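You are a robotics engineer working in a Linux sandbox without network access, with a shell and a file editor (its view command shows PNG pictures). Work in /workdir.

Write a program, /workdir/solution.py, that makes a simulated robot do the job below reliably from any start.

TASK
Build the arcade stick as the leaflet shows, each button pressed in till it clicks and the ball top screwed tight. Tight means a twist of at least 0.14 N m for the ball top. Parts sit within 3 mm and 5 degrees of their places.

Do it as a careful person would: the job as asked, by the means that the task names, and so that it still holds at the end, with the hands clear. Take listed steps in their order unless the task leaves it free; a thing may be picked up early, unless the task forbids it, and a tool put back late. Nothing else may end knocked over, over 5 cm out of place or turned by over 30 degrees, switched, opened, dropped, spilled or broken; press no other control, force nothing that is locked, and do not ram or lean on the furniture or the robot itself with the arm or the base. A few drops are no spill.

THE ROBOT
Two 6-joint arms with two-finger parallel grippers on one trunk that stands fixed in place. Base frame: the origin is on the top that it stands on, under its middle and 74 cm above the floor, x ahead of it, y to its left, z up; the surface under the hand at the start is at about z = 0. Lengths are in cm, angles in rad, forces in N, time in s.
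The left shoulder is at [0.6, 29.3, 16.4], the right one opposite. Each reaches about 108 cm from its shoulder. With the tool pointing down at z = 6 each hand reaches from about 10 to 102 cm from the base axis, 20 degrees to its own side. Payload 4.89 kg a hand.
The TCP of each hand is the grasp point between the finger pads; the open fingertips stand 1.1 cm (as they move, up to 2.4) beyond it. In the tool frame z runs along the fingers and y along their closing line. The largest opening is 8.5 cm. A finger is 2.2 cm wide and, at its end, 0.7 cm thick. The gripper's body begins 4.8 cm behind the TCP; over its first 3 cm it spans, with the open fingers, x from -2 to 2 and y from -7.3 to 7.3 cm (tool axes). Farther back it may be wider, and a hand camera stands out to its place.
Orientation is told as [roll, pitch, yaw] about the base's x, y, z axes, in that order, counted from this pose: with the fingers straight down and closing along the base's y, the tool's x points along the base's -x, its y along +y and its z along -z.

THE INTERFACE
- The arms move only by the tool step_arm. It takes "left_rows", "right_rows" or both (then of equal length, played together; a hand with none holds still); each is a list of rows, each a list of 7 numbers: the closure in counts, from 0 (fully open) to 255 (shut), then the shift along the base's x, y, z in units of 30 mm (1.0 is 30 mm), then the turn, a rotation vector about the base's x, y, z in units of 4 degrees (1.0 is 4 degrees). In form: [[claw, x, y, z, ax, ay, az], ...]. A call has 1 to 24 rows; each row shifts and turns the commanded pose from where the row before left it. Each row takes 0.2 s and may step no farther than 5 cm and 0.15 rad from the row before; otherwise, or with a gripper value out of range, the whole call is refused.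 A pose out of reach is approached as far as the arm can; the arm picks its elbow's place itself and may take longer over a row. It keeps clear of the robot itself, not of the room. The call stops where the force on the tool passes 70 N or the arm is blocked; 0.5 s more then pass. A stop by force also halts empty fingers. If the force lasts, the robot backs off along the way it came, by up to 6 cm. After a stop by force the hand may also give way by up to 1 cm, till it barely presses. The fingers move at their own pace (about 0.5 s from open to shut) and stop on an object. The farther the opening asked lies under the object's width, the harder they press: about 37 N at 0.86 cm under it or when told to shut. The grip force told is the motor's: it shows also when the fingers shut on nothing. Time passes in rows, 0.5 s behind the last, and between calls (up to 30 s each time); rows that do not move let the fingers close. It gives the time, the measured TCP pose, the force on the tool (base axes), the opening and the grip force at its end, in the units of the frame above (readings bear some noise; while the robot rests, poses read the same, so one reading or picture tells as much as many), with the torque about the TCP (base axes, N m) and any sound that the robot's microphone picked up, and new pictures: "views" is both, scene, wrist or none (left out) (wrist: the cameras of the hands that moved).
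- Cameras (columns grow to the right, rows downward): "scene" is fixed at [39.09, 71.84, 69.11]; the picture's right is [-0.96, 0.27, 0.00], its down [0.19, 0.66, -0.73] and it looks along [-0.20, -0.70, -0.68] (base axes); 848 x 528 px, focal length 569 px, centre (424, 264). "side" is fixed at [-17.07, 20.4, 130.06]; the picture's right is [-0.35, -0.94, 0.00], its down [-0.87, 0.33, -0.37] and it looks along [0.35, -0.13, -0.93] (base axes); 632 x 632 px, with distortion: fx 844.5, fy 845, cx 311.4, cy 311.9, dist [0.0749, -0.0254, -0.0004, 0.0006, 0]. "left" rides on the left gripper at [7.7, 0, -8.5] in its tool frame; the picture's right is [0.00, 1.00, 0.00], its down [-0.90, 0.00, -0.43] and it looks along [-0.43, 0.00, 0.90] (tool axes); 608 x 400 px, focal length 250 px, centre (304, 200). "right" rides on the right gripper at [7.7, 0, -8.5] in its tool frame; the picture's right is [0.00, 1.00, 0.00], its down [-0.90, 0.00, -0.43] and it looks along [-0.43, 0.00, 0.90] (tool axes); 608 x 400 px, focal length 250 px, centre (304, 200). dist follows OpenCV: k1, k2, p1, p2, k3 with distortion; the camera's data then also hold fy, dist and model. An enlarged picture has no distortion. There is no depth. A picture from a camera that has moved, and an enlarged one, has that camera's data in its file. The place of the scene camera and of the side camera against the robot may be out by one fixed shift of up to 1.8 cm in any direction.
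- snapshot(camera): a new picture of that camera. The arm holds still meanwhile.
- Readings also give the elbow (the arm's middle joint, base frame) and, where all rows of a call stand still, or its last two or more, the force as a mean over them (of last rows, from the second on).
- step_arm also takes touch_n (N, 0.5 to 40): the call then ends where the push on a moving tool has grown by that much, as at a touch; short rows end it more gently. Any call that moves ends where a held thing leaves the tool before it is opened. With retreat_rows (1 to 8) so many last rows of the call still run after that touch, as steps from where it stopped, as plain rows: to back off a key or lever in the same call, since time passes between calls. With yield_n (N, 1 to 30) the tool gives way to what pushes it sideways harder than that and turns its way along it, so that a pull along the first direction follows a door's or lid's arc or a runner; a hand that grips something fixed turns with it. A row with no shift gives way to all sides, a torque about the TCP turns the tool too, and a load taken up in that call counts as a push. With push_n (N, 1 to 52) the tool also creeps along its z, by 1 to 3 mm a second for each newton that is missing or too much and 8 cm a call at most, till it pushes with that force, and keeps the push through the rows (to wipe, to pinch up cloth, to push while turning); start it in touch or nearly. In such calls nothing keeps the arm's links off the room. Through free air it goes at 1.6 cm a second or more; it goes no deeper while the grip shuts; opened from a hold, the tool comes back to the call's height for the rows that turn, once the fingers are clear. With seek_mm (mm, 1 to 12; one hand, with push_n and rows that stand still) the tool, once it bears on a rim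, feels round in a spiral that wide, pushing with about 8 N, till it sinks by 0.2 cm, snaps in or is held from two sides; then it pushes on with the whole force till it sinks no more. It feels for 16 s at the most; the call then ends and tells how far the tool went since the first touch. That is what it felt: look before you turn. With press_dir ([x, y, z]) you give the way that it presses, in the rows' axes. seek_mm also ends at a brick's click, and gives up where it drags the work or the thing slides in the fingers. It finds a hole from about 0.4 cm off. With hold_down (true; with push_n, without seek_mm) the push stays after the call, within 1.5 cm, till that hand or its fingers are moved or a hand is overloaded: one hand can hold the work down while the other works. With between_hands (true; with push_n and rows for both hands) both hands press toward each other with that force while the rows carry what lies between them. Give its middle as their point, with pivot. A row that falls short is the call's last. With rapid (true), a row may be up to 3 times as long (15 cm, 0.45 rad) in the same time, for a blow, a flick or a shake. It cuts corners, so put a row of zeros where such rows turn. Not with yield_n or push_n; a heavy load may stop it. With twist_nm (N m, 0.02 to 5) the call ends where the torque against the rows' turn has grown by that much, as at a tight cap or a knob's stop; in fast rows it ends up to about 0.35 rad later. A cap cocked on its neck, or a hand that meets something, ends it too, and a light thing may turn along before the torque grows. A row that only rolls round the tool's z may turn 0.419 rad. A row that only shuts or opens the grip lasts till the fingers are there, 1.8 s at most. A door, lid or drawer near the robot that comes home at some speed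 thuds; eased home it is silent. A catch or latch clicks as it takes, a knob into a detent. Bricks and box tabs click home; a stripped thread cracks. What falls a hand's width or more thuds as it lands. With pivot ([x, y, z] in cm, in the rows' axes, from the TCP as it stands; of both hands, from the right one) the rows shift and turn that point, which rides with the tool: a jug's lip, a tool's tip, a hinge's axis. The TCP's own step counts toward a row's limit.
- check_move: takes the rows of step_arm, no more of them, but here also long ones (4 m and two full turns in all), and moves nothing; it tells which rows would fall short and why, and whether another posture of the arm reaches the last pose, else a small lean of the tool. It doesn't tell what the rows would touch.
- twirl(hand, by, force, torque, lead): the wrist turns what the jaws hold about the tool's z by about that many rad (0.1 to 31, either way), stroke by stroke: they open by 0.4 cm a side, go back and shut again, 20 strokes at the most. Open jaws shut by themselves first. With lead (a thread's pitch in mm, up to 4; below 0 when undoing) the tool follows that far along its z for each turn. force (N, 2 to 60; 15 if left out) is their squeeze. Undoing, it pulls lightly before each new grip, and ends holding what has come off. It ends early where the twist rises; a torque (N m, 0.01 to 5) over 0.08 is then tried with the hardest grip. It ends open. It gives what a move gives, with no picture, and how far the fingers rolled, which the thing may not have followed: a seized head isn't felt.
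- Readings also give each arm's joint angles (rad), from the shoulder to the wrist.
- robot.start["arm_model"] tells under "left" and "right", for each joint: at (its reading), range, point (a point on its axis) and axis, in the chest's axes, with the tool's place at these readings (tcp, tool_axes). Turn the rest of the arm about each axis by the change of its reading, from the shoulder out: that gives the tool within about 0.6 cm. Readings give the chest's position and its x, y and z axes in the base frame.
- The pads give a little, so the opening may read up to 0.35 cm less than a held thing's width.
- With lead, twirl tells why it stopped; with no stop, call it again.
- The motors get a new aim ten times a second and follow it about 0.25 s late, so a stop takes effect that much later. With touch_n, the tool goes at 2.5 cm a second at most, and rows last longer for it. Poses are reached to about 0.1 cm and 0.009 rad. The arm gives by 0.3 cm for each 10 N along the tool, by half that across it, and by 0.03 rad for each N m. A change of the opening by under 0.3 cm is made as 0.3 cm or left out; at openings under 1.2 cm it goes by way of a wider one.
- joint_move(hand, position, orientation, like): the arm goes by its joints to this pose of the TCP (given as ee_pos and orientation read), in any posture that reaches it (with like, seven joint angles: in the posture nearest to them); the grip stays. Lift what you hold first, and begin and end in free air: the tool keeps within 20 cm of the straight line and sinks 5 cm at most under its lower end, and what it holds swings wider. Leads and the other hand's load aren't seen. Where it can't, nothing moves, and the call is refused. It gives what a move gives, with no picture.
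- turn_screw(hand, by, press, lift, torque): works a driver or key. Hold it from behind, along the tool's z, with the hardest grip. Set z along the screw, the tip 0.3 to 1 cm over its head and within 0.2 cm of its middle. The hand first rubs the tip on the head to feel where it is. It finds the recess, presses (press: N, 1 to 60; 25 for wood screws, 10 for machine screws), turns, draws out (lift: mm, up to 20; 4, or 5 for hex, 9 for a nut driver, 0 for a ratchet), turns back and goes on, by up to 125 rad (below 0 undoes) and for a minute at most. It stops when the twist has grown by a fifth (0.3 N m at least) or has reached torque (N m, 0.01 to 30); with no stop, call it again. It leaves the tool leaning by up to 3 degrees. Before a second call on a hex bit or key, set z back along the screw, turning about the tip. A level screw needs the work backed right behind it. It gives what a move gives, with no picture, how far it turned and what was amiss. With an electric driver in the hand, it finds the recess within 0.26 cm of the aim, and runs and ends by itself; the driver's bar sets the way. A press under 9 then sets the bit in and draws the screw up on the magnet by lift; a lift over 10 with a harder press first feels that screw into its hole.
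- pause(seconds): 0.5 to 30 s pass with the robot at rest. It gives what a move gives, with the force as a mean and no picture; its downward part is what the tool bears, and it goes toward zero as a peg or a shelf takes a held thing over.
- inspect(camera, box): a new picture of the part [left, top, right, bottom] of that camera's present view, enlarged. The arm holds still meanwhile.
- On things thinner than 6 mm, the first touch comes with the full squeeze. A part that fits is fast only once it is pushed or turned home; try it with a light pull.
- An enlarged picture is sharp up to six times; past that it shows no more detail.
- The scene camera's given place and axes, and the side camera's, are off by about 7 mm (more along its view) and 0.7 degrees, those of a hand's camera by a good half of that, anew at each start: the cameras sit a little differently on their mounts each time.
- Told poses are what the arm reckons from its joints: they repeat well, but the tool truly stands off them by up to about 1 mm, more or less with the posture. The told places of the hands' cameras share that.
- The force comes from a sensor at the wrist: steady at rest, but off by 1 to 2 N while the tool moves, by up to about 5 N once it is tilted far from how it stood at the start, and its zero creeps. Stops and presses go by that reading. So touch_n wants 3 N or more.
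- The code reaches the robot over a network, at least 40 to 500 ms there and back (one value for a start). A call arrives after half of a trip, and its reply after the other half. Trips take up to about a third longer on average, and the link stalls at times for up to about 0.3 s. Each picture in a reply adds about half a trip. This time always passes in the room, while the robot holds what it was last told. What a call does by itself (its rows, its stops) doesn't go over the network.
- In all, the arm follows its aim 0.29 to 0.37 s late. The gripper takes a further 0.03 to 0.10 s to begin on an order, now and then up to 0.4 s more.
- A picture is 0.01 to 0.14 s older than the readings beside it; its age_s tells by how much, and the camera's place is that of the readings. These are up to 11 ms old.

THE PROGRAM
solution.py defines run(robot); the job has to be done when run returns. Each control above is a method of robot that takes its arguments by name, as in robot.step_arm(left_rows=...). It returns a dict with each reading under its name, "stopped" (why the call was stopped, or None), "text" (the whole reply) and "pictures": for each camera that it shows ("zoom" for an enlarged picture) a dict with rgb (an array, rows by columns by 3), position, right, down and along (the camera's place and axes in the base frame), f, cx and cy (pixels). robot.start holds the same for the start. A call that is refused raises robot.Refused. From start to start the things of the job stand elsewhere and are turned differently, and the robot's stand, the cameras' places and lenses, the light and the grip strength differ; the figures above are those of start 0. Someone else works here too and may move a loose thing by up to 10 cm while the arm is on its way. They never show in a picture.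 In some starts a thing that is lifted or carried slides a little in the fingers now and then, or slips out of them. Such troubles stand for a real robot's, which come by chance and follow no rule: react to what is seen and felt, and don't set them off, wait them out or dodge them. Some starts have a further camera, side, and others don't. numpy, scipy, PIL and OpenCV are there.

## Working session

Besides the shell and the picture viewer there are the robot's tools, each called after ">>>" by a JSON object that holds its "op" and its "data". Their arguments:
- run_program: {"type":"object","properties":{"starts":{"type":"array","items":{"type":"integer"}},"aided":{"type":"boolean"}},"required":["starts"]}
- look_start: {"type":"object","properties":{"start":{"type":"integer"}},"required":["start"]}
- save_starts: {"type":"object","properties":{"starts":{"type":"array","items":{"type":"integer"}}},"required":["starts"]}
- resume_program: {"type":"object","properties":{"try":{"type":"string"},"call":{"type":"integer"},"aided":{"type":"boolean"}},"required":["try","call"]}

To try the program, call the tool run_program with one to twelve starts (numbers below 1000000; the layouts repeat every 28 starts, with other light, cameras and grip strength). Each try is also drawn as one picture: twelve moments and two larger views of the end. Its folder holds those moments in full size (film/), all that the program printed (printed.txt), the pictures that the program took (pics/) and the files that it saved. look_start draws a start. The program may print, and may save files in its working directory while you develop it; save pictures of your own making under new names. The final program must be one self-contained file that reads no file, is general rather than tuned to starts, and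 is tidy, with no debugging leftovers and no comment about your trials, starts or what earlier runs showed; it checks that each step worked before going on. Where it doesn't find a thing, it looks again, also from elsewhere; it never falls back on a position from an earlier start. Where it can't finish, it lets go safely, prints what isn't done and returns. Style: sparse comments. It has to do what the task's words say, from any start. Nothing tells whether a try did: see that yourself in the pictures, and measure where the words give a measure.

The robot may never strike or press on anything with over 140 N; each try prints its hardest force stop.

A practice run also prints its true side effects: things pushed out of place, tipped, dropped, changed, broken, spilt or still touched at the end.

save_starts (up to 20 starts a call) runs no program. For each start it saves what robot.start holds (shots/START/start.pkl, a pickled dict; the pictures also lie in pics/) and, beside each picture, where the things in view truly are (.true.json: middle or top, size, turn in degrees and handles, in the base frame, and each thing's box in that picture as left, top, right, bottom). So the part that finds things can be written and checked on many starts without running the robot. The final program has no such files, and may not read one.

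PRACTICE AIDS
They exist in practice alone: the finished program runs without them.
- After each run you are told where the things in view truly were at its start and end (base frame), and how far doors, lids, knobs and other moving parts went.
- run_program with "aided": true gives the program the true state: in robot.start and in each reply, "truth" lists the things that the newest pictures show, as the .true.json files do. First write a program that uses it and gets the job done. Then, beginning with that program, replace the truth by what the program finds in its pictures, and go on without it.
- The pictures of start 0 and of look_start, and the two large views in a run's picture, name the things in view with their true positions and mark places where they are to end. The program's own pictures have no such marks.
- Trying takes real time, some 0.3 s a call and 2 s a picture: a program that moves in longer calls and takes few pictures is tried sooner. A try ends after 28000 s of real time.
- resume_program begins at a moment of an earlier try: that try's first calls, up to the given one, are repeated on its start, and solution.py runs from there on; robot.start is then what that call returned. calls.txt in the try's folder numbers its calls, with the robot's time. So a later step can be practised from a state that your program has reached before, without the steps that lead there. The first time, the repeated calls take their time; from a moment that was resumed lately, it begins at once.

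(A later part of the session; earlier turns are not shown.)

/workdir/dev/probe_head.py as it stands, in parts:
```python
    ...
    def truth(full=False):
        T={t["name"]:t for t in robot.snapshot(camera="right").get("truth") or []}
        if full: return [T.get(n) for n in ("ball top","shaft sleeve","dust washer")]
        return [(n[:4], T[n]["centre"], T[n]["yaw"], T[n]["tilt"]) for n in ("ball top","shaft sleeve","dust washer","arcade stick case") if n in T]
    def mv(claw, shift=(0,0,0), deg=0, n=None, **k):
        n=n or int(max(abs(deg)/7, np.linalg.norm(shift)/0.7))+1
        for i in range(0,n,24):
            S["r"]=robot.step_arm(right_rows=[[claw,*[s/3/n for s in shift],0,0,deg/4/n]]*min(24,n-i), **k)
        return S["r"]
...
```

>>> {"op": "run_program", "data": {"starts": [128,129,130,131,132,133,134,135,136,137,138,139]}}

```text
start 128: the program ran to its end; ended at 558 s after 350 calls; force stops 0; side effects: none; picture: runs/056_start128/film.png
truly, at the start (base frame, cm): arcade stick case middle [28.8, 3.5, 4.3], turned 97.0 degrees; shaft sleeve middle [29.7, 38.0, 1.2], turned -169.0 degrees; dust washer middle [25.0, 27.8, 1.7], turned -90.0 degrees; large red button middle [30.6, -24.0, 1.9], turned -90.0 degrees; large yellow button middle [30.6, -29.6, 1.9], turned -90.0 degrees; large green button middle [23.3, -18.0, 1.9], turned 44.0 degrees; large blue button middle [24.8, -29.6, 1.9], turned -90.0 degrees; large orange button middle [24.8, -24.0, 1.9], turned -90.0 degrees; large purple button middle [30.6, -18.4, 1.9], turned -90.0 degrees; small white button middle [31.0, 25.0, 1.9], turned -90.0 degrees; small teal button middle [32.8, 32.4, 1.9], turned 164.0 degrees; ball top middle [25.0, 22.6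, 2.3], turned -90.0 degrees; arcade stick leaflet middle [54.3, 11.9, 13.3], turned -86.0 degrees; lever tray middle [28.0, 28.0, 1.5], turned -90.0 degrees; button tray middle [28.0, -24.0, 1.5], turned -90.0 degrees
truly, at the end (base frame, cm): arcade stick case middle [28.6, 3.3, 4.3], turned 96.0 degrees; shaft sleeve middle [30.0, -4.4, 6.4], turned -162.0 degrees; dust washer middle [30.0, -4.4, 5.3], turned -45.0 degrees; large red button middle [27.7, 4.0, 4.6], turned -56.0 degrees; large yellow button middle [26.2, 7.5, 4.6], turned -91.0 degrees; large green button middle [26.0, 11.2, 4.6], turned 44.0 degrees; large blue button middle [31.6, 4.0, 4.6], turned -57.0 degrees; large orange button middle [30.1, 7.5, 4.6], turned -91.0 degrees; large purple button middle [29.9, 11.2, 4.6], turned -86.0 degrees; small white button middle [23.0, 1.3, 4.6], turned -84.0 degrees; small teal button middle [22.6, 4.7, 4.6], turned 165.0 degrees; ball top middle [30.0, -4.4, 9.3], turned -38.0 degrees; button tray middle [28.0, -24.0, 1.5], turned -90.0 degrees; arcade stick leaflet middle [54.3, 11.9, 13.3], turned -86.0 degrees; lever tray middle [28.0, 28.0, 1.5], turned -90.0 degrees
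all parts are fitted and the ball top is tight

start 129: the program ran to its end; ended at 684 s after 333 calls; force stops 0; side effects: none; picture: runs/056_start129/film.png
truly, at the start (base frame, cm): arcade stick case middle [23.0, 7.1, 4.3], turned 53.0 degrees; shaft sleeve middle [25.0, 38.2, 1.6], turned -90.0 degrees; dust washer middle [25.0, 32.8, 1.7], turned -90.0 degrees; large red button middle [30.6, -19.0, 1.9], turned -90.0 degrees; large yellow button middle [30.6, -24.6, 1.9], turned -90.0 degrees; large green button middle [24.8, -13.4, 1.9], turned -90.0 degrees; large blue button middle [24.8, -24.6, 1.9], turned -90.0 degrees; large orange button middle [24.8, -19.0, 1.9], turned -90.0 degrees; large purple button middle [30.6, -13.4, 1.9], turned -90.0 degrees; small white button middle [31.0, 30.0, 1.9], turned -90.0 degrees; small teal button middle [32.7, 40.2, 1.9], turned 47.0 degrees; ball top middle [25.0, 27.6, 2.3], turned -90.0 degrees; arcade stick leaflet middle [53.9, 7.2, 13.3], turned -88.0 degrees; button tray middle [28.0, -19.0, 1.5], turned -90.0 degrees; lever tray middle [28.0, 33.0, 1.5], turned -90.0 degrees; orange t-shirt middle [29.8, -43.0, 3.0], its own corners (two of the hem, then the upper outer ends) [[22.1, -41.0, 0.2], [28.8, -45.9, 0.5], [28.6, -51.6, 0.1], [24.3, -34.1, 0.1]], the middle of its top edge [39.6, -45.5, 0.9], 18% lying open
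truly, at the end (base frame, cm): arcade stick case middle [22.9, 7.0, 4.3], turned 52.0 degrees; shaft sleeve middle [18.6, 0.4, 6.4], turned -90.0 degrees; dust washer middle [18.7, 0.4, 5.3], turned -45.0 degrees; large red button middle [22.8, 8.2, 4.6], turned -56.0 degrees; large yellow button middle [24.0, 11.7, 4.6], turned -90.0 degrees; large green button middle [26.4, 14.6, 4.6], turned -56.0 degrees; large blue button middle [25.6, 5.5, 4.6], turned -56.0 degrees; large orange button middle [26.9, 9.1, 4.6], turned -90.0 degrees; large purple button middle [29.3, 11.9, 4.6], turned -84.0 degrees; small white button middle [17.5, 9.5, 4.6], turned -90.0 degrees; small teal button middle [19.5, 12.2, 4.6], turned 49.0 degrees; ball top middle [18.7, 0.5, 9.3], turned -70.0 degrees; button tray middle [28.0, -19.0, 1.5], turned -90.0 degrees; arcade stick leaflet middle [53.9, 7.2, 13.3], turned -88.0 degrees; lever tray middle [28.0, 33.0, 1.5], turned -90.0 degrees
all parts are fitted and the ball top is tight

start 130: the program ran to its end; ended at 619 s after 323 calls; force stops 0; side effects: none; picture: runs/056_start130/film.png
truly, at the start (base frame, cm): arcade stick case middle [23.2, 5.7, 4.3], turned 25.0 degrees; shaft sleeve middle [27.2, 40.1, 1.6], turned 99.0 degrees; dust washer middle [25.0, 32.8, 1.7], turned -90.0 degrees; large red button middle [30.6, -19.0, 1.9], turned -90.0 degrees; large yellow button middle [30.6, -24.6, 1.9], turned -90.0 degrees; large green button middle [23.0, -13.0, 1.9], turned 90.0 degrees; large blue button middle [24.8, -24.6, 1.9], turned -90.0 degrees; large orange button middle [24.8, -19.0, 1.9], turned -90.0 degrees; large purple button middle [30.6, -13.4, 1.9], turned -90.0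 degrees; small white button middle [31.0, 30.0, 1.9], turned -90.0 degrees; small teal button middle [31.3, 38.0, 1.9], turned -11.0 degrees; ball top middle [25.0, 27.6, 2.3], turned -90.0 degrees; arcade stick leaflet middle [53.8, 17.8, 13.3], turned -87.0 degrees; button tray middle [28.0, -19.0, 1.5], turned -90.0 degrees; lever tray middle [28.0, 33.0, 1.5], turned -90.0 degrees; orange t-shirt middle [29.8, -43.0, 3.0], its own corners (two of the hem, then the upper outer ends) [[22.1, -41.0, 0.2], [28.8, -45.9, 0.5], [28.6, -51.6, 0.1], [24.3, -34.1, 0.1]], the middle of its top edge [39.6, -45.5, 0.9], 18% lying open
truly, at the end (base frame, cm): arcade stick case middle [23.1, 5.6, 4.3], turned 26.0 degrees; shaft sleeve middle [16.3, 1.6, 6.4], turned 103.0 degrees; dust washer middle [16.3, 1.7, 5.3], turned -44.0 degrees; large red button middle [23.5, 6.6, 4.6], turned -61.0 degrees; large yellow button middle [26.2, 9.3, 4.6], turned -90.0 degrees; large green button middle [29.6, 10.7, 4.6], turned 90.0 degrees; large blue button middle [24.8, 2.9, 4.6], turned -55.0 degrees; large orange button middle [27.5, 5.6, 4.6], turned -90.0 degrees; large purple button middle [30.9, 7.0, 4.6], turned -89.0 degrees; small white button middle [19.3, 10.2, 4.6], turned -86.0 degrees; small teal button middle [22.4, 11.6, 4.6], turned -11.0 degrees; ball top middle [16.3, 1.6, 9.3], turned -39.0 degrees; button tray middle [28.0, -19.0, 1.5], turned -90.0 degrees; lever tray middle [28.0, 33.0, 1.5], turned -90.0 degrees; arcade stick leaflet middle [53.8, 17.8, 13.3], turned -87.0 degrees
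all parts are fitted and the ball top is tight

start 131: the program ran to its end; ended at 610 s after 353 calls; force stops 0; side effects: none; picture: runs/056_start131/film.png
truly, at the start (base frame, cm): arcade stick case middle [24.0, 4.4, 4.3], turned 13.0 degrees; shaft sleeve middle [26.2, 40.5, 1.6], turned 16.0 degrees; dust washer middle [25.7, 32.6, 1.7], turned -80.0 degrees; large red button middle [30.6, -19.0, 1.9], turned -90.0 degrees; large yellow button middle [30.6, -24.6, 1.9], turned -90.0 degrees; large green button middle [23.3, -13.0, 1.9], turned 89.0 degrees; large blue button middle [24.8, -24.6, 1.9], turned -90.0 degrees; large orange button middle [24.8, -19.0, 1.9], turned -90.0 degrees; large purple button middle [30.6, -13.4, 1.9], turned -90.0 degrees; small white button middle [32.1, 30.9, 1.9], turned -80.0 degrees; small teal button middle [31.5, 39.7, 1.9], turned 71.0 degrees; ball top middle [26.7, 27.5, 2.3], turned -80.0 degrees; button tray middle [28.0, -19.0, 1.5], turned -90.0 degrees; arcade stick leaflet middle [52.6, 3.6, 13.3], turned -82.0 degrees; orange t-shirt middle [29.8, -43.0, 3.0], its own corners (two of the hem, then the upper outer ends) [[22.1, -41.0, 0.2], [28.8, -45.9, 0.5], [28.6, -51.6, 0.1], [24.3, -34.1, 0.1]], the middle of its top edge [39.6, -45.5, 0.9], 18% lying open; lever tray middle [28.6, 33.3, 1.5], turned -80.0 degrees
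truly, at the end (base frame, cm): arcade stick case middle [23.9, 4.3, 4.3], turned 13.0 degrees; shaft sleeve middle [16.5, 1.9, 6.4], turned 23.0 degrees; dust washer middle [16.5, 2.0, 5.3], turned -46.0 degrees; large red button middle [24.5, 5.3, 4.6], turned -45.0 degrees; large yellow button middle [27.7, 7.3, 4.6], turned -90.0 degrees; large green button middle [31.4, 8.0, 4.6], turned 89.0 degrees; large blue button middle [25.0, 1.4, 4.6], turned -54.0 degrees; large orange button middle [28.3, 3.4, 4.6], turned -90.0 degrees; large purple button middle [31.9, 4.1, 4.6], turned -84.0 degrees; small white button middle [21.2, 9.6, 4.6], turned -79.0 degrees; small teal button middle [24.5, 10.4, 4.6], turned 67.0 degrees; ball top middle [16.5, 1.9, 9.3], turned -33.0 degrees; button tray middle [28.0, -19.0, 1.5], turned -90.0 degrees; arcade stick leaflet middle [52.6, 3.6, 13.3], turned -82.0 degrees; lever tray middle [28.6, 33.4, 1.5], turned -80.0 degrees
the large purple button is not where it was
all parts are fitted and the ball top is tight

start 132: the program ran to its end; ended at 676 s after 351 calls; force stops 0; side effects: none; picture: runs/056_start132/film.png
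truly, at the start (base frame, cm): arcade stick case middle [25.8, 5.9, 4.3], turned 163.0 degrees; shaft sleeve middle [21.9, 39.4, 1.6], turned -157.0 degrees; dust washer middle [25.0, 32.8, 1.7], turned -90.0 degrees; large red button middle [30.6, -19.0, 1.9], turned -90.0 degrees; large yellow button middle [30.6, -24.6, 1.9], turned -90.0 degrees; large green button middle [24.8, -13.4, 1.9], turned -90.0 degrees; large blue button middle [24.8, -24.6, 1.9], turned -90.0 degrees; large orange button middle [24.8, -19.0, 1.9], turned -90.0 degrees; large purple button middle [30.6, -13.4, 1.9], turned -90.0 degrees; small white button middle [31.0, 30.0, 1.9], turned -90.0 degrees; small teal button middle [32.1, 39.4, 1.9], turned -139.0 degrees; ball top middle [25.0, 27.6, 2.3], turned -90.0 degrees; arcade stick leaflet middle [54.3, 7.3, 13.3], turned -83.0 degrees; game board middle [58.0, 23.0, 58.6], turned -90.0 degrees; button tray middle [28.0, -19.0, 1.5], turned -90.0 degrees; heat sink middle [58.0, 25.0, 58.5], turned -90.0 degrees
truly, at the end (base frame, cm): arcade stick case middle [25.8, 5.7, 4.3], turned 162.0 degrees; shaft sleeve middle [33.5, 3.9, 6.4], turned 169.0 degrees; dust washer middle [33.6, 3.9, 5.3], turned -33.0 degrees; large red button middle [24.8, 5.2, 4.6], turned -59.0 degrees; large yellow button middle [21.0, 5.1, 4.6], turned -85.0 degrees; large green button middle [17.6, 6.5, 4.6], turned -56.0 degrees; large blue button middle [26.4, 8.8, 4.6], turned -57.0 degrees; large orange button middle [22.6, 8.7, 4.6], turned -87.0 degrees; large purple button middle [19.1, 10.1, 4.6], turned -90.0 degrees; small white button middle [25.4, -0.3, 4.6], turned -91.0 degrees; small teal button middle [22.1, 0.8, 4.6], turned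 -140.0 degrees; ball top middle [33.4, 3.8, 9.3], turned -34.0 degrees; arcade stick leaflet middle [54.3, 7.3, 13.3], turned -83.0 degrees; button tray middle [28.0, -19.0, 1.5], turned -90.0 degrees; lever tray middle [28.0, 33.0, 1.5], turned -90.0 degrees; game board middle [58.0, 23.0, 58.6], turned -90.0 degrees
the ball top stopped before it was tight
all parts are fitted and the ball top is tight

start 133: the program ran to its end; ended at 672 s after 412 calls; force stops 0; side effects: none; picture: runs/056_start133/film.png
truly, at the start (base frame, cm): arcade stick case middle [23.7, -3.3, 4.3], turned 163.0 degrees; shaft sleeve middle [28.9, 32.7, 1.2], turned 0.0 degrees; dust washer middle [25.0, 22.8, 1.7], turned -90.0 degrees; large red button middle [30.6, -29.0, 1.9], turned -90.0 degrees; large yellow button middle [30.6, -34.6, 1.9], turned -90.0 degrees; large green button middle [24.8, -23.4, 1.9], turned -90.0 degrees; large blue button middle [24.8, -34.6, 1.9], turned -90.0 degrees; large orange button middle [23.9, -29.1, 1.9], turned 52.0 degrees; large purple button middle [30.6, -23.4, 1.9], turned -90.0 degrees; small white button middle [31.0, 20.0, 1.9], turned -90.0 degrees; small teal button middle [32.6, 28.2, 1.9], turned -4.0 degrees; ball top middle [25.0, 17.6, 2.3], turned -90.0 degrees; arcade stick leaflet middle [54.2, -7.7, 13.3], turned -100.0 degrees; orange t-shirt middle [29.9, -53.0, 3.0], its own corners (two of the hem, then the upper outer ends) [[22.1, -50.9, 0.2], [28.8, -55.9, 0.5], [28.6, -61.5, 0.1], [24.3, -44.1, 0.1]], the middle of its top edge [39.6, -55.5, 0.9], 18% lying open; button tray middle [28.0, -29.0, 1.5], turned -90.0 degrees; lever tray middle [28.0, 23.0, 1.5], turned -90.0 degrees
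truly, at the end (base frame, cm): arcade stick case middle [23.7, -3.4, 4.3], turned 163.0 degrees; shaft sleeve middle [31.3, -5.1, 6.4], turned -1.0 degrees; dust washer middle [31.3, -5.2, 5.3], turned -45.0 degrees; large red button middle [22.7, -3.9, 4.6], turned -56.0 degrees; large yellow button middle [18.9, -4.0, 4.6], turned -68.0 degrees; large green button middle [15.4, -2.7, 4.6], turned -113.0 degrees; large blue button middle [24.2, -0.3, 4.6], turned -149.0 degrees; large orange button middle [20.4, -0.4, 4.6], turned 93.0 degrees; large purple button middle [17.0, 0.9, 4.6], turned -91.0 degrees; small white button middle [23.3, -9.3, 4.6], turned -91.0 degrees; small teal button middle [20.0, -8.3, 4.6], turned 5.0 degrees; ball top middle [31.3, -5.1, 9.3], turned -49.0 degrees; arcade stick leaflet middle [54.2, -7.7, 13.3], turned -100.0 degrees; button tray middle [28.0, -29.0, 1.5], turned -90.0 degrees; lever tray middle [28.0, 23.1, 1.5], turned -90.0 degrees
the large yellow button is not where it was
all parts are fitted and the ball top is tight

start 134: the program ran to its end; ended at 656 s after 322 calls; force stops 0; side effects: none; picture: runs/056_start134/film.png
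truly, at the start (base frame, cm): arcade stick case middle [25.1, 8.3, 4.3], turned -97.0 degrees; shaft sleeve middle [23.3, 39.7, 1.6], turned 138.0 degrees; dust washer middle [25.0, 32.8, 1.7], turned -90.0 degrees; large red button middle [30.6, -19.0, 1.9], turned -90.0 degrees; large yellow button middle [30.6, -24.6, 1.9], turned -90.0 degrees; large green button middle [24.8, -13.4, 1.9], turned -90.0 degrees; large blue button middle [24.8, -24.6, 1.9], turned -90.0 degrees; large orange button middle [23.7, -19.8, 1.9], turned -179.0 degrees; large purple button middle [30.6, -13.4, 1.9], turned -90.0 degrees; small white button middle [31.0, 30.0, 1.9], turned -90.0 degrees; small teal button middle [30.4, 40.0, 1.9], turned -161.0 degrees; ball top middle [25.0, 27.6, 2.3], turned -90.0 degrees; arcade stick leaflet middle [52.7, -3.1, 13.3], turned -93.0 degrees; button tray middle [28.0, -19.0, 1.5], turned -90.0 degrees; lever tray middle [28.0, 33.0, 1.5], turned -90.0 degrees; orange t-shirt middle [29.8, -43.0, 3.0], its own corners (two of the hem, then the upper outer ends) [[22.1, -41.0, 0.2], [28.8, -45.9, 0.5], [28.6, -51.6, 0.1], [24.3, -34.1, 0.1]], the middle of its top edge [39.6, -45.5, 0.9], 18% lying open
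truly, at the end (base frame, cm): arcade stick case middle [25.0, 8.3, 4.3], turned -97.0 degrees; shaft sleeve middle [25.4, 16.1, 6.4], turned 113.0 degrees; dust washer middle [25.4, 16.1, 5.3], turned -44.0 degrees; large red button middle [25.7, 7.4, 4.6], turned -55.0 degrees; large yellow button middle [26.4, 3.6, 4.6], turned -91.0 degrees; large green button middle [25.8, 0.0, 4.6], turned -90.0 degrees; large blue button middle [21.9, 8.3, 4.6], turned -53.0 degrees; large orange button middle [22.6, 4.5, 4.6], turned 178.0 degrees; large purple button middle [22.0, 0.9, 4.6], turned -89.0 degrees; small white button middle [30.9, 8.9, 4.6], turned -91.0 degrees; small teal button middle [30.5, 5.6, 4.6], turned -161.0 degrees; ball top middle [25.4, 16.1, 9.3], turned -35.0 degrees; lever tray middle [28.0, 33.0, 1.5], turned -90.0 degrees; arcade stick leaflet middle [52.7, -3.1, 13.3], turned -93.0 degrees; button tray middle [28.0, -19.0, 1.5], turned -90.0 degrees
all parts are fitted and the ball top is tight

start 135: the program ran to its end; ended at 669 s after 325 calls; force stops 0; side effects: none; picture: runs/056_start135/film.png
truly, at the start (base frame, cm): arcade stick case middle [22.9, 7.1, 4.3], turned -47.0 degrees; shaft sleeve middle [25.9, 38.3, 1.6], turned -88.0 degrees; dust washer middle [26.1, 32.9, 1.7], turned -88.0 degrees; large red button middle [30.6, -19.0, 1.9], turned -90.0 degrees; large yellow button middle [30.6, -24.6, 1.9], turned -90.0 degrees; large green button middle [24.8, -13.4, 1.9], turned -90.0 degrees; large blue button middle [24.8, -24.6, 1.9], turned -90.0 degrees; large orange button middle [23.3, -19.6, 1.9], turned -69.0 degrees; large purple button middle [30.6, -13.4, 1.9], turned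 -90.0 degrees; small white button middle [32.2, 30.3, 1.9], turned -88.0 degrees; small teal button middle [32.6, 38.5, 1.9], turned 88.0 degrees; ball top middle [26.3, 27.7, 2.3], turned -88.0 degrees; arcade stick leaflet middle [50.0, 12.1, 13.3], turned -89.0 degrees; button tray middle [28.0, -19.0, 1.5], turned -90.0 degrees; game board middle [58.0, 23.0, 58.6], turned -90.0 degrees; burnt processor middle [58.0, 25.0, 57.1], turned -90.0 degrees
truly, at the end (base frame, cm): arcade stick case middle [22.7, 7.1, 4.3], turned -46.0 degrees; shaft sleeve middle [16.9, 12.2, 6.4], turned -87.0 degrees; dust washer middle [16.9, 12.2, 5.3], turned -21.0 degrees; large red button middle [23.9, 7.1, 4.6], turned -54.0 degrees; large yellow button middle [27.2, 5.3, 4.6], turned -90.0 degrees; large green button middle [29.7, 2.5, 4.6], turned -91.0 degrees; large blue button middle [20.8, 4.6, 4.6], turned -68.0 degrees; large orange button middle [24.1, 2.9, 4.6], turned -67.0 degrees; large purple button middle [26.6, 0.1, 4.6], turned -94.0 degrees; small white button middle [25.9, 12.1, 4.6], turned -91.0 degrees; small teal button middle [28.3, 9.7, 4.6], turned 89.0 degrees; ball top middle [16.9, 12.3, 9.3], turned -35.0 degrees; lever tray middle [29.1, 33.1, 1.5], turned -88.0 degrees; arcade stick leaflet middle [50.0, 12.1, 13.3], turned -89.0 degrees; button tray middle [28.0, -19.0, 1.5], turned -90.0 degrees
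all parts are fitted and the ball top is tight

start 136: the program ran to its end; ended at 609 s after 400 calls; force stops 0; side effects: none; picture: runs/056_start136/film.png
truly, at the start (base frame, cm): arcade stick case middle [30.9, -8.9, 4.3], turned -96.0 degrees; shaft sleeve middle [25.5, 23.5, 1.6], turned -170.0 degrees; dust washer middle [25.0, 16.6, 1.7], turned -83.0 degrees; large red button middle [30.6, -34.0, 1.9], turned -90.0 degrees; large yellow button middle [30.6, -39.6, 1.9], turned -90.0 degrees; large green button middle [24.8, -28.4, 1.9], turned -90.0 degrees; large blue button middle [24.8, -39.6, 1.9], turned -90.0 degrees; large orange button middle [24.8, -34.0, 1.9], turned -90.0 degrees; large purple button middle [30.6, -28.4, 1.9], turned -90.0 degrees; small white button middle [31.3, 14.5, 1.9], turned -83.0 degrees; small teal button middle [30.6, 20.4, 1.9], turned -83.0 degrees; ball top middle [25.6, 11.4, 2.3], turned -83.0 degrees; button tray middle [28.0, -34.0, 1.5], turned -90.0 degrees; orange t-shirt middle [29.9, -58.0, 3.0], its own corners (two of the hem, then the upper outer ends) [[22.1, -55.9, 0.2], [28.8, -60.9, 0.5], [28.6, -66.5, 0.1], [24.3, -49.1, 0.1]], the middle of its top edge [39.6, -60.5, 0.9], 18% lying open; arcade stick leaflet middle [54.1, -12.3, 13.3], turned -87.0 degrees; lever tray middle [27.9, 17.1, 1.5], turned -83.0 degrees
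truly, at the end (base frame, cm): arcade stick case middle [30.8, -8.9, 4.3], turned -96.0 degrees; shaft sleeve middle [31.0, -1.0, 6.4], turned -166.0 degrees; dust washer middle [31.0, -1.1, 5.3], turned -49.0 degrees; large red button middle [31.5, -9.8, 4.6], turned -54.0 degrees; large yellow button middle [32.3, -13.5, 4.6], turned -92.0 degrees; large green button middle [31.7, -17.1, 4.6], turned -164.0 degrees; large blue button middle [27.7, -9.0, 4.6], turned -135.0 degrees; large orange button middle [28.5, -12.7, 4.6], turned -89.0 degrees; large purple button middle [27.9, -16.3, 4.6], turned -89.0 degrees; small white button middle [36.7, -8.1, 4.6], turned -83.0 degrees; small teal button middle [36.3, -11.5, 4.6], turned -87.0 degrees; ball top middle [31.0, -1.1, 9.3], turned -31.0 degrees; arcade stick leaflet middle [54.1, -12.3, 13.3], turned -87.0 degrees; lever tray middle [27.9, 17.1, 1.5], turned -83.0 degrees; button tray middle [28.0, -34.0, 1.5], turned -90.0 degrees
all parts are fitted and the ball top is tight

start 137: the program ran to its end; ended at 588 s after 346 calls; force stops 0; side effects: none; picture: runs/056_start137/film.png
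truly, at the start (base frame, cm): arcade stick case middle [25.4, 5.3, 4.3], turned -95.0 degrees; shaft sleeve middle [22.5, 43.0, 1.2], turned -64.0 degrees; dust washer middle [26.0, 32.0, 1.7], turned -88.0 degrees; large red button middle [30.6, -19.0, 1.9], turned -90.0 degrees; large yellow button middle [30.6, -24.6, 1.9], turned -90.0 degrees; large green button middle [24.8, -13.4, 1.9], turned -90.0 degrees; large blue button middle [24.8, -24.6, 1.9], turned -90.0 degrees; large orange button middle [24.8, -19.0, 1.9], turned -90.0 degrees; large purple button middle [30.6, -13.4, 1.9], turned -90.0 degrees; small white button middle [32.1, 29.4, 1.9], turned -88.0 degrees; small teal button middle [32.6, 39.5, 1.9], turned 54.0 degrees; ball top middle [26.2, 26.8, 2.3], turned -88.0 degrees; arcade stick leaflet middle [49.6, 12.0, 13.3], turned -91.0 degrees; button tray middle [28.0, -19.0, 1.5], turned -90.0 degrees; lever tray middle [28.9, 32.3, 1.5], turned -88.0 degrees; orange t-shirt middle [29.8, -43.0, 3.0], its own corners (two of the hem, then the upper outer ends) [[22.1, -41.0, 0.2], [28.8, -45.9, 0.5], [28.6, -51.6, 0.1], [24.3, -34.1, 0.1]], the middle of its top edge [39.6, -45.5, 0.9], 18% lying open
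truly, at the end (base frame, cm): arcade stick case middle [25.3, 5.3, 4.3], turned -95.0 degrees; shaft sleeve middle [25.3, 13.2, 6.4], turned -67.0 degrees; dust washer middle [25.3, 13.1, 5.3], turned -42.0 degrees; large red button middle [26.0, 4.5, 4.6], turned -56.0 degrees; large yellow button middle [26.9, 0.8, 4.6], turned -93.0 degrees; large green button middle [26.5, -2.9, 4.6], turned -123.0 degrees; large blue button middle [22.2, 5.2, 4.6], turned -56.0 degrees; large orange button middle [23.1, 1.5, 4.6], turned -91.0 degrees; large purple button middle [22.6, -2.2, 4.6], turned -90.0 degrees; small white button middle [31.2, 6.3, 4.6], turned -90.0 degrees; small teal button middle [30.9, 2.9, 4.6], turned 59.0 degrees; ball top middle [25.3, 13.2, 9.3], turned -35.0 degrees; arcade stick leaflet middle [49.6, 12.0, 13.3], turned -91.0 degrees; lever tray middle [28.9, 32.3, 1.5], turned -88.0 degrees; button tray middle [28.0, -19.0, 1.5], turned -90.0 degrees
all parts are fitted and the ball top is tight

start 138: the program ran to its end; ended at 662 s after 428 calls; force stops 0; side effects: none; picture: runs/056_start138/film.png
truly, at the start (base frame, cm): arcade stick case middle [25.8, -7.2, 4.3], turned -85.0 degrees; shaft sleeve middle [28.3, 27.8, 1.2], turned -128.0 degrees; dust washer middle [25.0, 17.8, 1.7], turned -90.0 degrees; large red button middle [30.6, -34.0, 1.9], turned -90.0 degrees; large yellow button middle [30.6, -39.6, 1.9], turned -90.0 degrees; large green button middle [22.8, -28.7, 1.9], turned -164.0 degrees; large blue button middle [24.8, -39.6, 1.9], turned -90.0 degrees; large orange button middle [24.8, -34.0, 1.9], turned -90.0 degrees; large purple button middle [30.6, -28.4, 1.9], turned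 -90.0 degrees; small white button middle [31.0, 15.0, 1.9], turned -90.0 degrees; small teal button middle [31.0, 21.0, 1.9], turned -90.0 degrees; ball top middle [25.0, 12.6, 2.3], turned -90.0 degrees; orange t-shirt middle [29.9, -58.0, 3.0], its own corners (two of the hem, then the upper outer ends) [[22.1, -55.9, 0.2], [28.8, -60.9, 0.5], [28.6, -66.5, 0.1], [24.3, -49.1, 0.1]], the middle of its top edge [39.6, -60.5, 0.9], 18% lying open; button tray middle [28.0, -34.0, 1.5], turned -90.0 degrees; game board middle [58.0, 8.0, 58.6], turned -90.0 degrees; arcade stick leaflet middle [49.0, -18.9, 13.3], turned -95.0 degrees
truly, at the end (base frame, cm): arcade stick case middle [25.7, -7.2, 4.3], turned -85.0 degrees; shaft sleeve middle [24.5, 0.5, 6.4], turned -131.0 degrees; dust washer middle [24.6, 0.4, 5.3], turned -41.0 degrees; large red button middle [26.6, -8.0, 4.6], turned -56.0 degrees; large yellow button middle [28.1, -11.4, 4.6], turned -89.0 degrees; large green button middle [28.2, -15.1, 4.6], turned 116.0 degrees; large blue button middle [22.7, -7.9, 4.6], turned -136.0 degrees; large orange button middle [24.2, -11.4, 4.6], turned -129.0 degrees; large purple button middle [24.3, -15.1, 4.6], turned -89.0 degrees; small white button middle [31.4, -5.3, 4.6], turned -90.0 degrees; small teal button middle [31.7, -8.7, 4.6], turned -88.0 degrees; ball top middle [24.4, 0.5, 9.3], turned -139.0 degrees; lever tray middle [28.0, 18.0, 1.5], turned -90.0 degrees; arcade stick leaflet middle [49.0, -18.9, 13.3], turned -95.0 degrees; button tray middle [28.0, -34.0, 1.5], turned -90.0 degrees
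the ball top stopped before it was tight
all parts are fitted and the ball top is tight

start 139: the program ran to its end; ended at 554 s after 372 calls; force stops 0; side effects: none; picture: runs/056_start139/film.png
truly, at the start (base frame, cm): arcade stick case middle [28.5, -4.0, 4.3], turned -82.0 degrees; shaft sleeve middle [22.8, 28.1, 1.6], turned -163.0 degrees; dust washer middle [25.0, 22.8, 1.7], turned -90.0 degrees; large red button middle [30.9, -28.6, 1.9], turned -90.0 degrees; large yellow button middle [30.9, -34.2, 1.9], turned -90.0 degrees; large green button middle [25.1, -23.0, 1.9], turned -90.0 degrees; large blue button middle [25.1, -34.2, 1.9], turned -90.0 degrees; large orange button middle [25.1, -28.6, 1.9], turned -90.0 degrees; large purple button middle [30.9, -23.0, 1.9], turned -90.0 degrees; small white button middle [31.0, 20.0, 1.9], turned -90.0 degrees; small teal button middle [31.0, 26.0, 1.9], turned -90.0 degrees; ball top middle [25.0, 17.6, 2.3], turned -90.0 degrees; game board middle [58.0, 13.0, 58.6], turned -90.0 degrees; arcade stick leaflet middle [52.6, -3.4, 13.3], turned -92.0 degrees; button tray middle [28.3, -28.6, 1.5], turned -90.0 degrees; orange t-shirt middle [29.9, -53.0, 3.0], its own corners (two of the hem, then the upper outer ends) [[22.1, -50.9, 0.2], [28.8, -55.9, 0.5], [28.6, -61.5, 0.1], [24.3, -44.1, 0.1]], the middle of its top edge [39.6, -55.5, 0.9], 18% lying open
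truly, at the end (base frame, cm): arcade stick case middle [28.3, -4.0, 4.3], turned -81.0 degrees; shaft sleeve middle [26.5, 3.6, 6.4], turned -158.0 degrees; dust washer middle [26.5, 3.6, 5.3], turned -44.0 degrees; large red button middle [29.2, -4.7, 4.6], turned -54.0 degrees; large yellow button middle [31.0, -8.1, 4.6], turned -88.0 degrees; large green button middle [31.3, -11.8, 4.6], turned -54.0 degrees; large blue button middle [25.3, -4.9, 4.6], turned -135.0 degrees; large orange button middle [27.0, -8.3, 4.6], turned -69.0 degrees; large purple button middle [27.4, -12.0, 4.6], turned -87.0 degrees; small white button middle [33.8, -1.8, 4.6], turned -89.0 degrees; small teal button middle [34.4, -5.1, 4.6], turned -86.0 degrees; ball top middle [26.5, 3.6, 9.3], turned -36.0 degrees; arcade stick leaflet middle [52.6, -3.4, 13.3], turned -92.0 degrees; lever tray middle [28.0, 22.9, 1.5], turned -90.0 degrees; button tray middle [28.3, -28.6, 1.5], turned -90.0 degrees
all parts are fitted and the ball top is tight
```

```bash
cd /workdir && cat > dev/tw3.py <<'E'
import sys,glob
for d in sorted(glob.glob(sys.argv[1])):
    L=[l.split() for l in open(d+'/calls.txt') if l[0].isdigit()]
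    tw=[i for i,l in enumerate(L) if l[3]=='twirl']
    print(d[5:], [(L[i][0], round(float(L[i][1])-float(L[i-1][1]))) for i in tw], 'calls after', len(L)-1-tw[-1], 'last', L[-1][0])
E
python3 dev/tw3.py 'runs/056*'
python3 - <<'E'
import numpy as np
# case x y yaw; sleeve, washer, red, yellow, green, blue, orange, purple, white, teal, ball
D={128:"28.6 3.3 96 30.0 -4.4 30.0 -4.4 27.7 4.0 26.2 7.5 26.0 11.2 31.6 4.0 30.1 7.5 29.9 11.2 23.0 1.3 22.6 4.7 30.0 -4.4",
129:"22.9 7.0 52 18.6 0.4 18.7 0.4 22.8 8.2 24.0 11.7 26.4 14.6 25.6 5.5 26.9 9.1 29.3 11.9 17.5 9.5 19.5 12.2 18.7 0.5",
130:"23.1 5.6 26 16.3 1.6 16.3 1.7 23.5 6.6 26.2 9.3 29.6 10.7 24.8 2.9 27.5 5.6 30.9 7.0 19.3 10.2 22.4 11.6 16.3 1.6",
131:"23.9 4.3 13 16.5 1.9 16.5 2.0 24.5 5.3 27.7 7.3 31.4 8.0 25.0 1.4 28.3 3.4 31.9 4.1 21.2 9.6 24.5 10.4 16.5 1.9",
132:"25.8 5.7 162 33.5 3.9 33.6 3.9 24.8 5.2 21.0 5.1 17.6 6.5 26.4 8.8 22.6 8.7 19.1 10.1 25.4 -0.3 22.1 0.8 33.4 3.8",
133:"23.7 -3.4 163 31.3 -5.1 31.3 -5.2 22.7 -3.9 18.9 -4.0 15.4 -2.7 24.2 -0.3 20.4 -0.4 17.0 0.9 23.3 -9.3 20.0 -8.3 31.3 -5.1",
134:"25.0 8.3 -97 25.4 16.1 25.4 16.1 25.7 7.4 26.4 3.6 25.8 0.0 21.9 8.3 22.6 4.5 22.0 0.9 30.9 8.9 30.5 5.6 25.4 16.1",
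135:"22.7 7.1 -46 16.9 12.2 16.9 12.2 23.9 7.1 27.2 5.3 29.7 2.5 20.8 4.6 24.1 2.9 26.6 0.1 25.9 12.1 28.3 9.7 16.9 12.3",
136:"30.8 -8.9 -96 31.0 -1.0 31.0 -1.1 31.5 -9.8 32.3 -13.5 31.7 -17.1 27.7 -9.0 28.5 -12.7 27.9 -16.3 36.7 -8.1 36.3 -11.5 31.0 -1.1",
137:"25.3 5.3 -95 25.3 13.2 25.3 13.1 26.0 4.5 26.9 0.8 26.5 -2.9 22.2 5.2 23.1 1.5 22.6 -2.2 31.2 6.3 30.9 2.9 25.3 13.2",
138:"25.7 -7.2 -85 24.5 0.5 24.6 0.4 26.6 -8.0 28.1 -11.4 28.2 -15.1 22.7 -7.9 24.2 -11.4 24.3 -15.1 31.4 -5.3 31.7 -8.7 24.4 0.5",
139:"28.3 -4.0 -81 26.5 3.6 26.5 3.6 29.2 -4.7 31.0 -8.1 31.3 -11.8 25.3 -4.9 27.0 -8.3 27.4 -12.0 33.8 -1.8 34.4 -5.1 26.5 3.6"}
S=(-7.8,-0.6); P=np.array([S,S,(0.8,0.8),(4.4,2.0),(8.1,1.8),(0.4,-3.1),(4.0,-1.9),(7.7,-2.1),(-1.4,5.8),(2.0,5.8),S])
for k,v in D.items():
    v=np.array(v.split(),float); a=np.radians(v[2]); R=np.array([[np.cos(a),-np.sin(a)],[np.sin(a),np.cos(a)]])
    print(k, "%.2f"%np.linalg.norm((v[3:].reshape(-1,2)-v[:2])@R-P,axis=1).max(), end="; ")
E
```

```text
056_start128 [('335', 64), ('336', 64), ('337', 58)] calls after 13 last 350
056_start129 [('318', 66), ('319', 65), ('320', 59)] calls after 13 last 333
056_start130 [('308', 65), ('309', 64), ('310', 59)] calls after 13 last 323
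056_start131 [('338', 64), ('339', 62), ('340', 59)] calls after 13 last 353
056_start132 [('317', 63), ('318', 61), ('319', 36), ('338', 35)] calls after 13 last 351
056_start133 [('395', 65), ('396', 65), ('397', 59)] calls after 15 last 412
056_start134 [('307', 64), ('308', 64), ('309', 58)] calls after 13 last 322
056_start135 [('310', 64), ('311', 63), ('312', 60)] calls after 13 last 325
056_start136 [('384', 65), ('385', 64), ('386', 58)] calls after 14 last 400
056_start137 [('331', 65), ('332', 63), ('333', 58)] calls after 13 last 346
056_start138 [('395', 65), ('396', 66), ('397', 49), ('415', 37)] calls after 13 last 428
056_start139 [('357', 65), ('358', 65), ('359', 59)] calls after 13 last 372
128 0.06; 129 0.15; 130 0.10; 131 0.12; 132 0.20; 133 0.11; 134 0.10; 135 0.11; 136 0.08; 137 0.12; 138 0.21; 139 0.09; 
```

View /workdir/runs/056_start138/film.png

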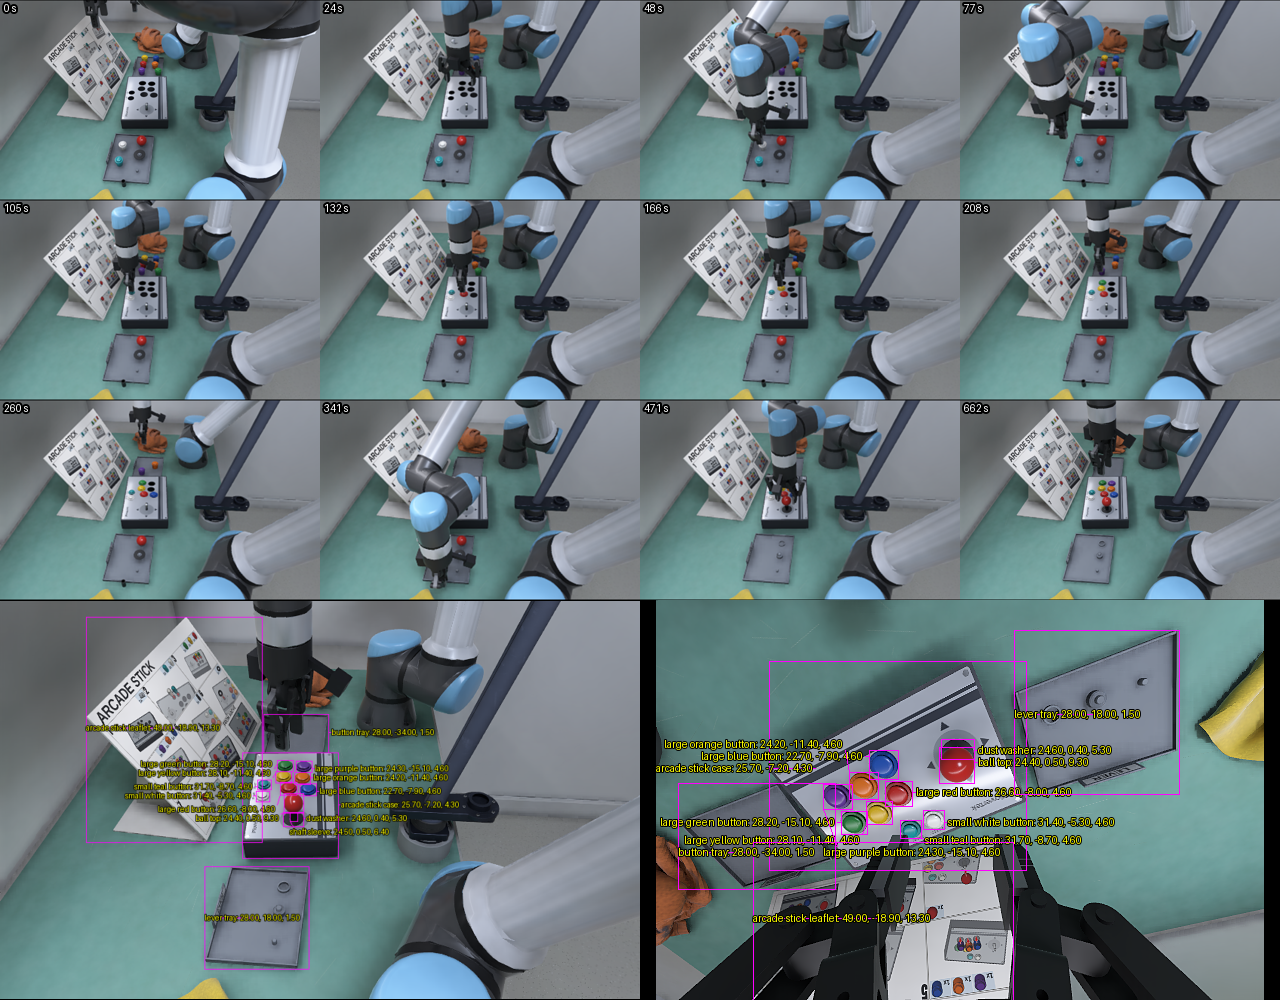

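```bash
cd /workdir && tail -14 runs/056_start138/calls.txt | tr '\n' ';'; echo; tail -14 runs/056_start129/calls.txt | tr '\n' ';'; (cat dev/probe_head.py; cat <<'E'
    print(P0, S["r"]["right_width"]); mv(255); 
    print("loosening", [mv(255,deg=3)["right_torque"][2] for i in range(6)])
    print("tightening", [mv(255,deg=-3)["right_torque"][2] for i in range(6)], truth()); mv(110)
E
) > solution.py
```

```text
415 645.5 s twirl;416 647.5 s step_arm;417 648.8 s step_arm;418 650.0 s step_arm;419 651.2 s step_arm;420 652.4 s step_arm;421 653.7 s step_arm;422 655.0 s step_arm;423 656.2 s step_arm;424 657.5 s step_arm;425 658.9 s step_arm;426 659.0 s inspect;427 659.3 s inspect;428 661.5 s step_arm;
320 664.8 s twirl;321 666.9 s step_arm;322 668.4 s step_arm;323 669.8 s step_arm;324 671.3 s step_arm;325 672.8 s step_arm;326 674.2 s step_arm;327 675.6 s step_arm;328 677.0 s step_arm;329 678.3 s step_arm;330 679.9 s step_arm;331 680.3 s inspect;332 680.9 s inspect;333 683.4 s step_arm;
```

>>> {"op": "resume_program", "data": {"try": "runs/056_start138", "call": 424}}

```text
start 138: the program ran to its end; ended at 673 s after 15 calls; force stops 0; side effects: none; picture: runs/057_start138/film.png
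truly, at the start (base frame, cm): arcade stick case middle [25.8, -7.2, 4.3], turned -85.0 degrees; shaft sleeve middle [28.3, 27.8, 1.2], turned -128.0 degrees; dust washer middle [25.0, 17.8, 1.7], turned -90.0 degrees; large red button middle [30.6, -34.0, 1.9], turned -90.0 degrees; large yellow button middle [30.6, -39.6, 1.9], turned -90.0 degrees; large green button middle [22.8, -28.7, 1.9], turned -164.0 degrees; large blue button middle [24.8, -39.6, 1.9], turned -90.0 degrees; large orange button middle [24.8, -34.0, 1.9], turned -90.0 degrees; large purple button middle [30.6, -28.4, 1.9], turned -90.0 degrees; small white button middle [31.0, 15.0, 1.9], turned -90.0 degrees; small teal button middle [31.0, 21.0, 1.9], turned -90.0 degrees; ball top middle [25.0, 12.6, 2.3], turned -90.0 degrees; orange t-shirt middle [29.9, -58.0, 3.0], its own corners (two of the hem, then the upper outer ends) [[22.1, -55.9, 0.2], [28.8, -60.9, 0.5], [28.6, -66.5, 0.1], [24.3, -49.1, 0.1]], the middle of its top edge [39.6, -60.5, 0.9], 18% lying open; button tray middle [28.0, -34.0, 1.5], turned -90.0 degrees; game board middle [58.0, 8.0, 58.6], turned -90.0 degrees; arcade stick leaflet middle [49.0, -18.9, 13.3], turned -95.0 degrees
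truly, at the end (base frame, cm): arcade stick case middle [25.7, -7.2, 4.3], turned -85.0 degrees; shaft sleeve middle [24.5, 0.5, 6.4], turned -131.0 degrees; dust washer middle [24.6, 0.4, 5.3], turned -41.0 degrees; large red button middle [26.6, -8.0, 4.6], turned -56.0 degrees; large yellow button middle [28.1, -11.4, 4.6], turned -89.0 degrees; large green button middle [28.2, -15.1, 4.6], turned 116.0 degrees; large blue button middle [22.7, -7.9, 4.6], turned -136.0 degrees; large orange button middle [24.2, -11.4, 4.6], turned -129.0 degrees; large purple button middle [24.3, -15.1, 4.6], turned -89.0 degrees; small white button middle [31.4, -5.3, 4.6], turned -90.0 degrees; small teal button middle [31.7, -8.7, 4.6], turned -88.0 degrees; ball top middle [24.4, 0.5, 9.3], turned -138.0 degrees; lever tray middle [28.0, 18.0, 1.5], turned -90.0 degrees; arcade stick leaflet middle [49.0, -18.9, 13.3], turned -95.0 degrees; button tray middle [28.0, -34.0, 1.5], turned -90.0 degrees; yellow cloth middle [28.9, 43.7, 1.6], its own corners [[26.5, 50.5, 0.1], [21.4, 42.2, 0.1], [34.4, 31.7, 0.1], [38.4, 49.5, 0.1]], 34% lying open
[24.4   0.5  10.93] 4.19
loosening [-0.34, -0.33, -0.26, -0.24, -0.21, -0.15]
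tightening [0.17, 0.24, 0.28, 0.23, 0.29, 0.42] []
```

>>> {"op": "resume_program", "data": {"try": "runs/056_start129", "call": 329}}

```text
start 129: the program ran to its end; ended at 697 s after 15 calls; force stops 0; side effects: none; picture: runs/058_start129/film.png
truly, at the start (base frame, cm): arcade stick case middle [23.0, 7.1, 4.3], turned 53.0 degrees; shaft sleeve middle [25.0, 38.2, 1.6], turned -90.0 degrees; dust washer middle [25.0, 32.8, 1.7], turned -90.0 degrees; large red button middle [30.6, -19.0, 1.9], turned -90.0 degrees; large yellow button middle [30.6, -24.6, 1.9], turned -90.0 degrees; large green button middle [24.8, -13.4, 1.9], turned -90.0 degrees; large blue button middle [24.8, -24.6, 1.9], turned -90.0 degrees; large orange button middle [24.8, -19.0, 1.9], turned -90.0 degrees; large purple button middle [30.6, -13.4, 1.9], turned -90.0 degrees; small white button middle [31.0, 30.0, 1.9], turned -90.0 degrees; small teal button middle [32.7, 40.2, 1.9], turned 47.0 degrees; ball top middle [25.0, 27.6, 2.3], turned -90.0 degrees; arcade stick leaflet middle [53.9, 7.2, 13.3], turned -88.0 degrees; button tray middle [28.0, -19.0, 1.5], turned -90.0 degrees; lever tray middle [28.0, 33.0, 1.5], turned -90.0 degrees; orange t-shirt middle [29.8, -43.0, 3.0], its own corners (two of the hem, then the upper outer ends) [[22.1, -41.0, 0.2], [28.8, -45.9, 0.5], [28.6, -51.6, 0.1], [24.3, -34.1, 0.1]], the middle of its top edge [39.6, -45.5, 0.9], 18% lying open
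truly, at the end (base frame, cm): arcade stick case middle [22.9, 7.0, 4.3], turned 52.0 degrees; shaft sleeve middle [18.6, 0.4, 6.4], turned -90.0 degrees; dust washer middle [18.7, 0.4, 5.3], turned -45.0 degrees; large red button middle [22.8, 8.2, 4.6], turned -56.0 degrees; large yellow button middle [24.0, 11.7, 4.6], turned -90.0 degrees; large green button middle [26.4, 14.6, 4.6], turned -56.0 degrees; large blue button middle [25.6, 5.5, 4.6], turned -56.0 degrees; large orange button middle [26.9, 9.1, 4.6], turned -90.0 degrees; large purple button middle [29.3, 11.9, 4.6], turned -84.0 degrees; small white button middle [17.5, 9.5, 4.6], turned -90.0 degrees; small teal button middle [19.5, 12.2, 4.6], turned 49.0 degrees; ball top middle [18.7, 0.5, 9.3], turned -70.0 degrees; button tray middle [28.0, -19.0, 1.5], turned -90.0 degrees; arcade stick leaflet middle [53.9, 7.2, 13.3], turned -88.0 degrees; lever tray middle [28.0, 33.0, 1.5], turned -90.0 degrees
[18.64  0.47 10.63] 4.21
loosening [-0.24, -0.21, -0.26, -0.21, -0.03, -0.07]
tightening [0.2, 0.27, 0.1, 0.32, 0.25, 0.44] []
```

```bash
cd /workdir && cp dev/sol_056.py solution.py && cmp solution.py runs/056_start139/solution.py && echo restored
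```

```text
restored
```

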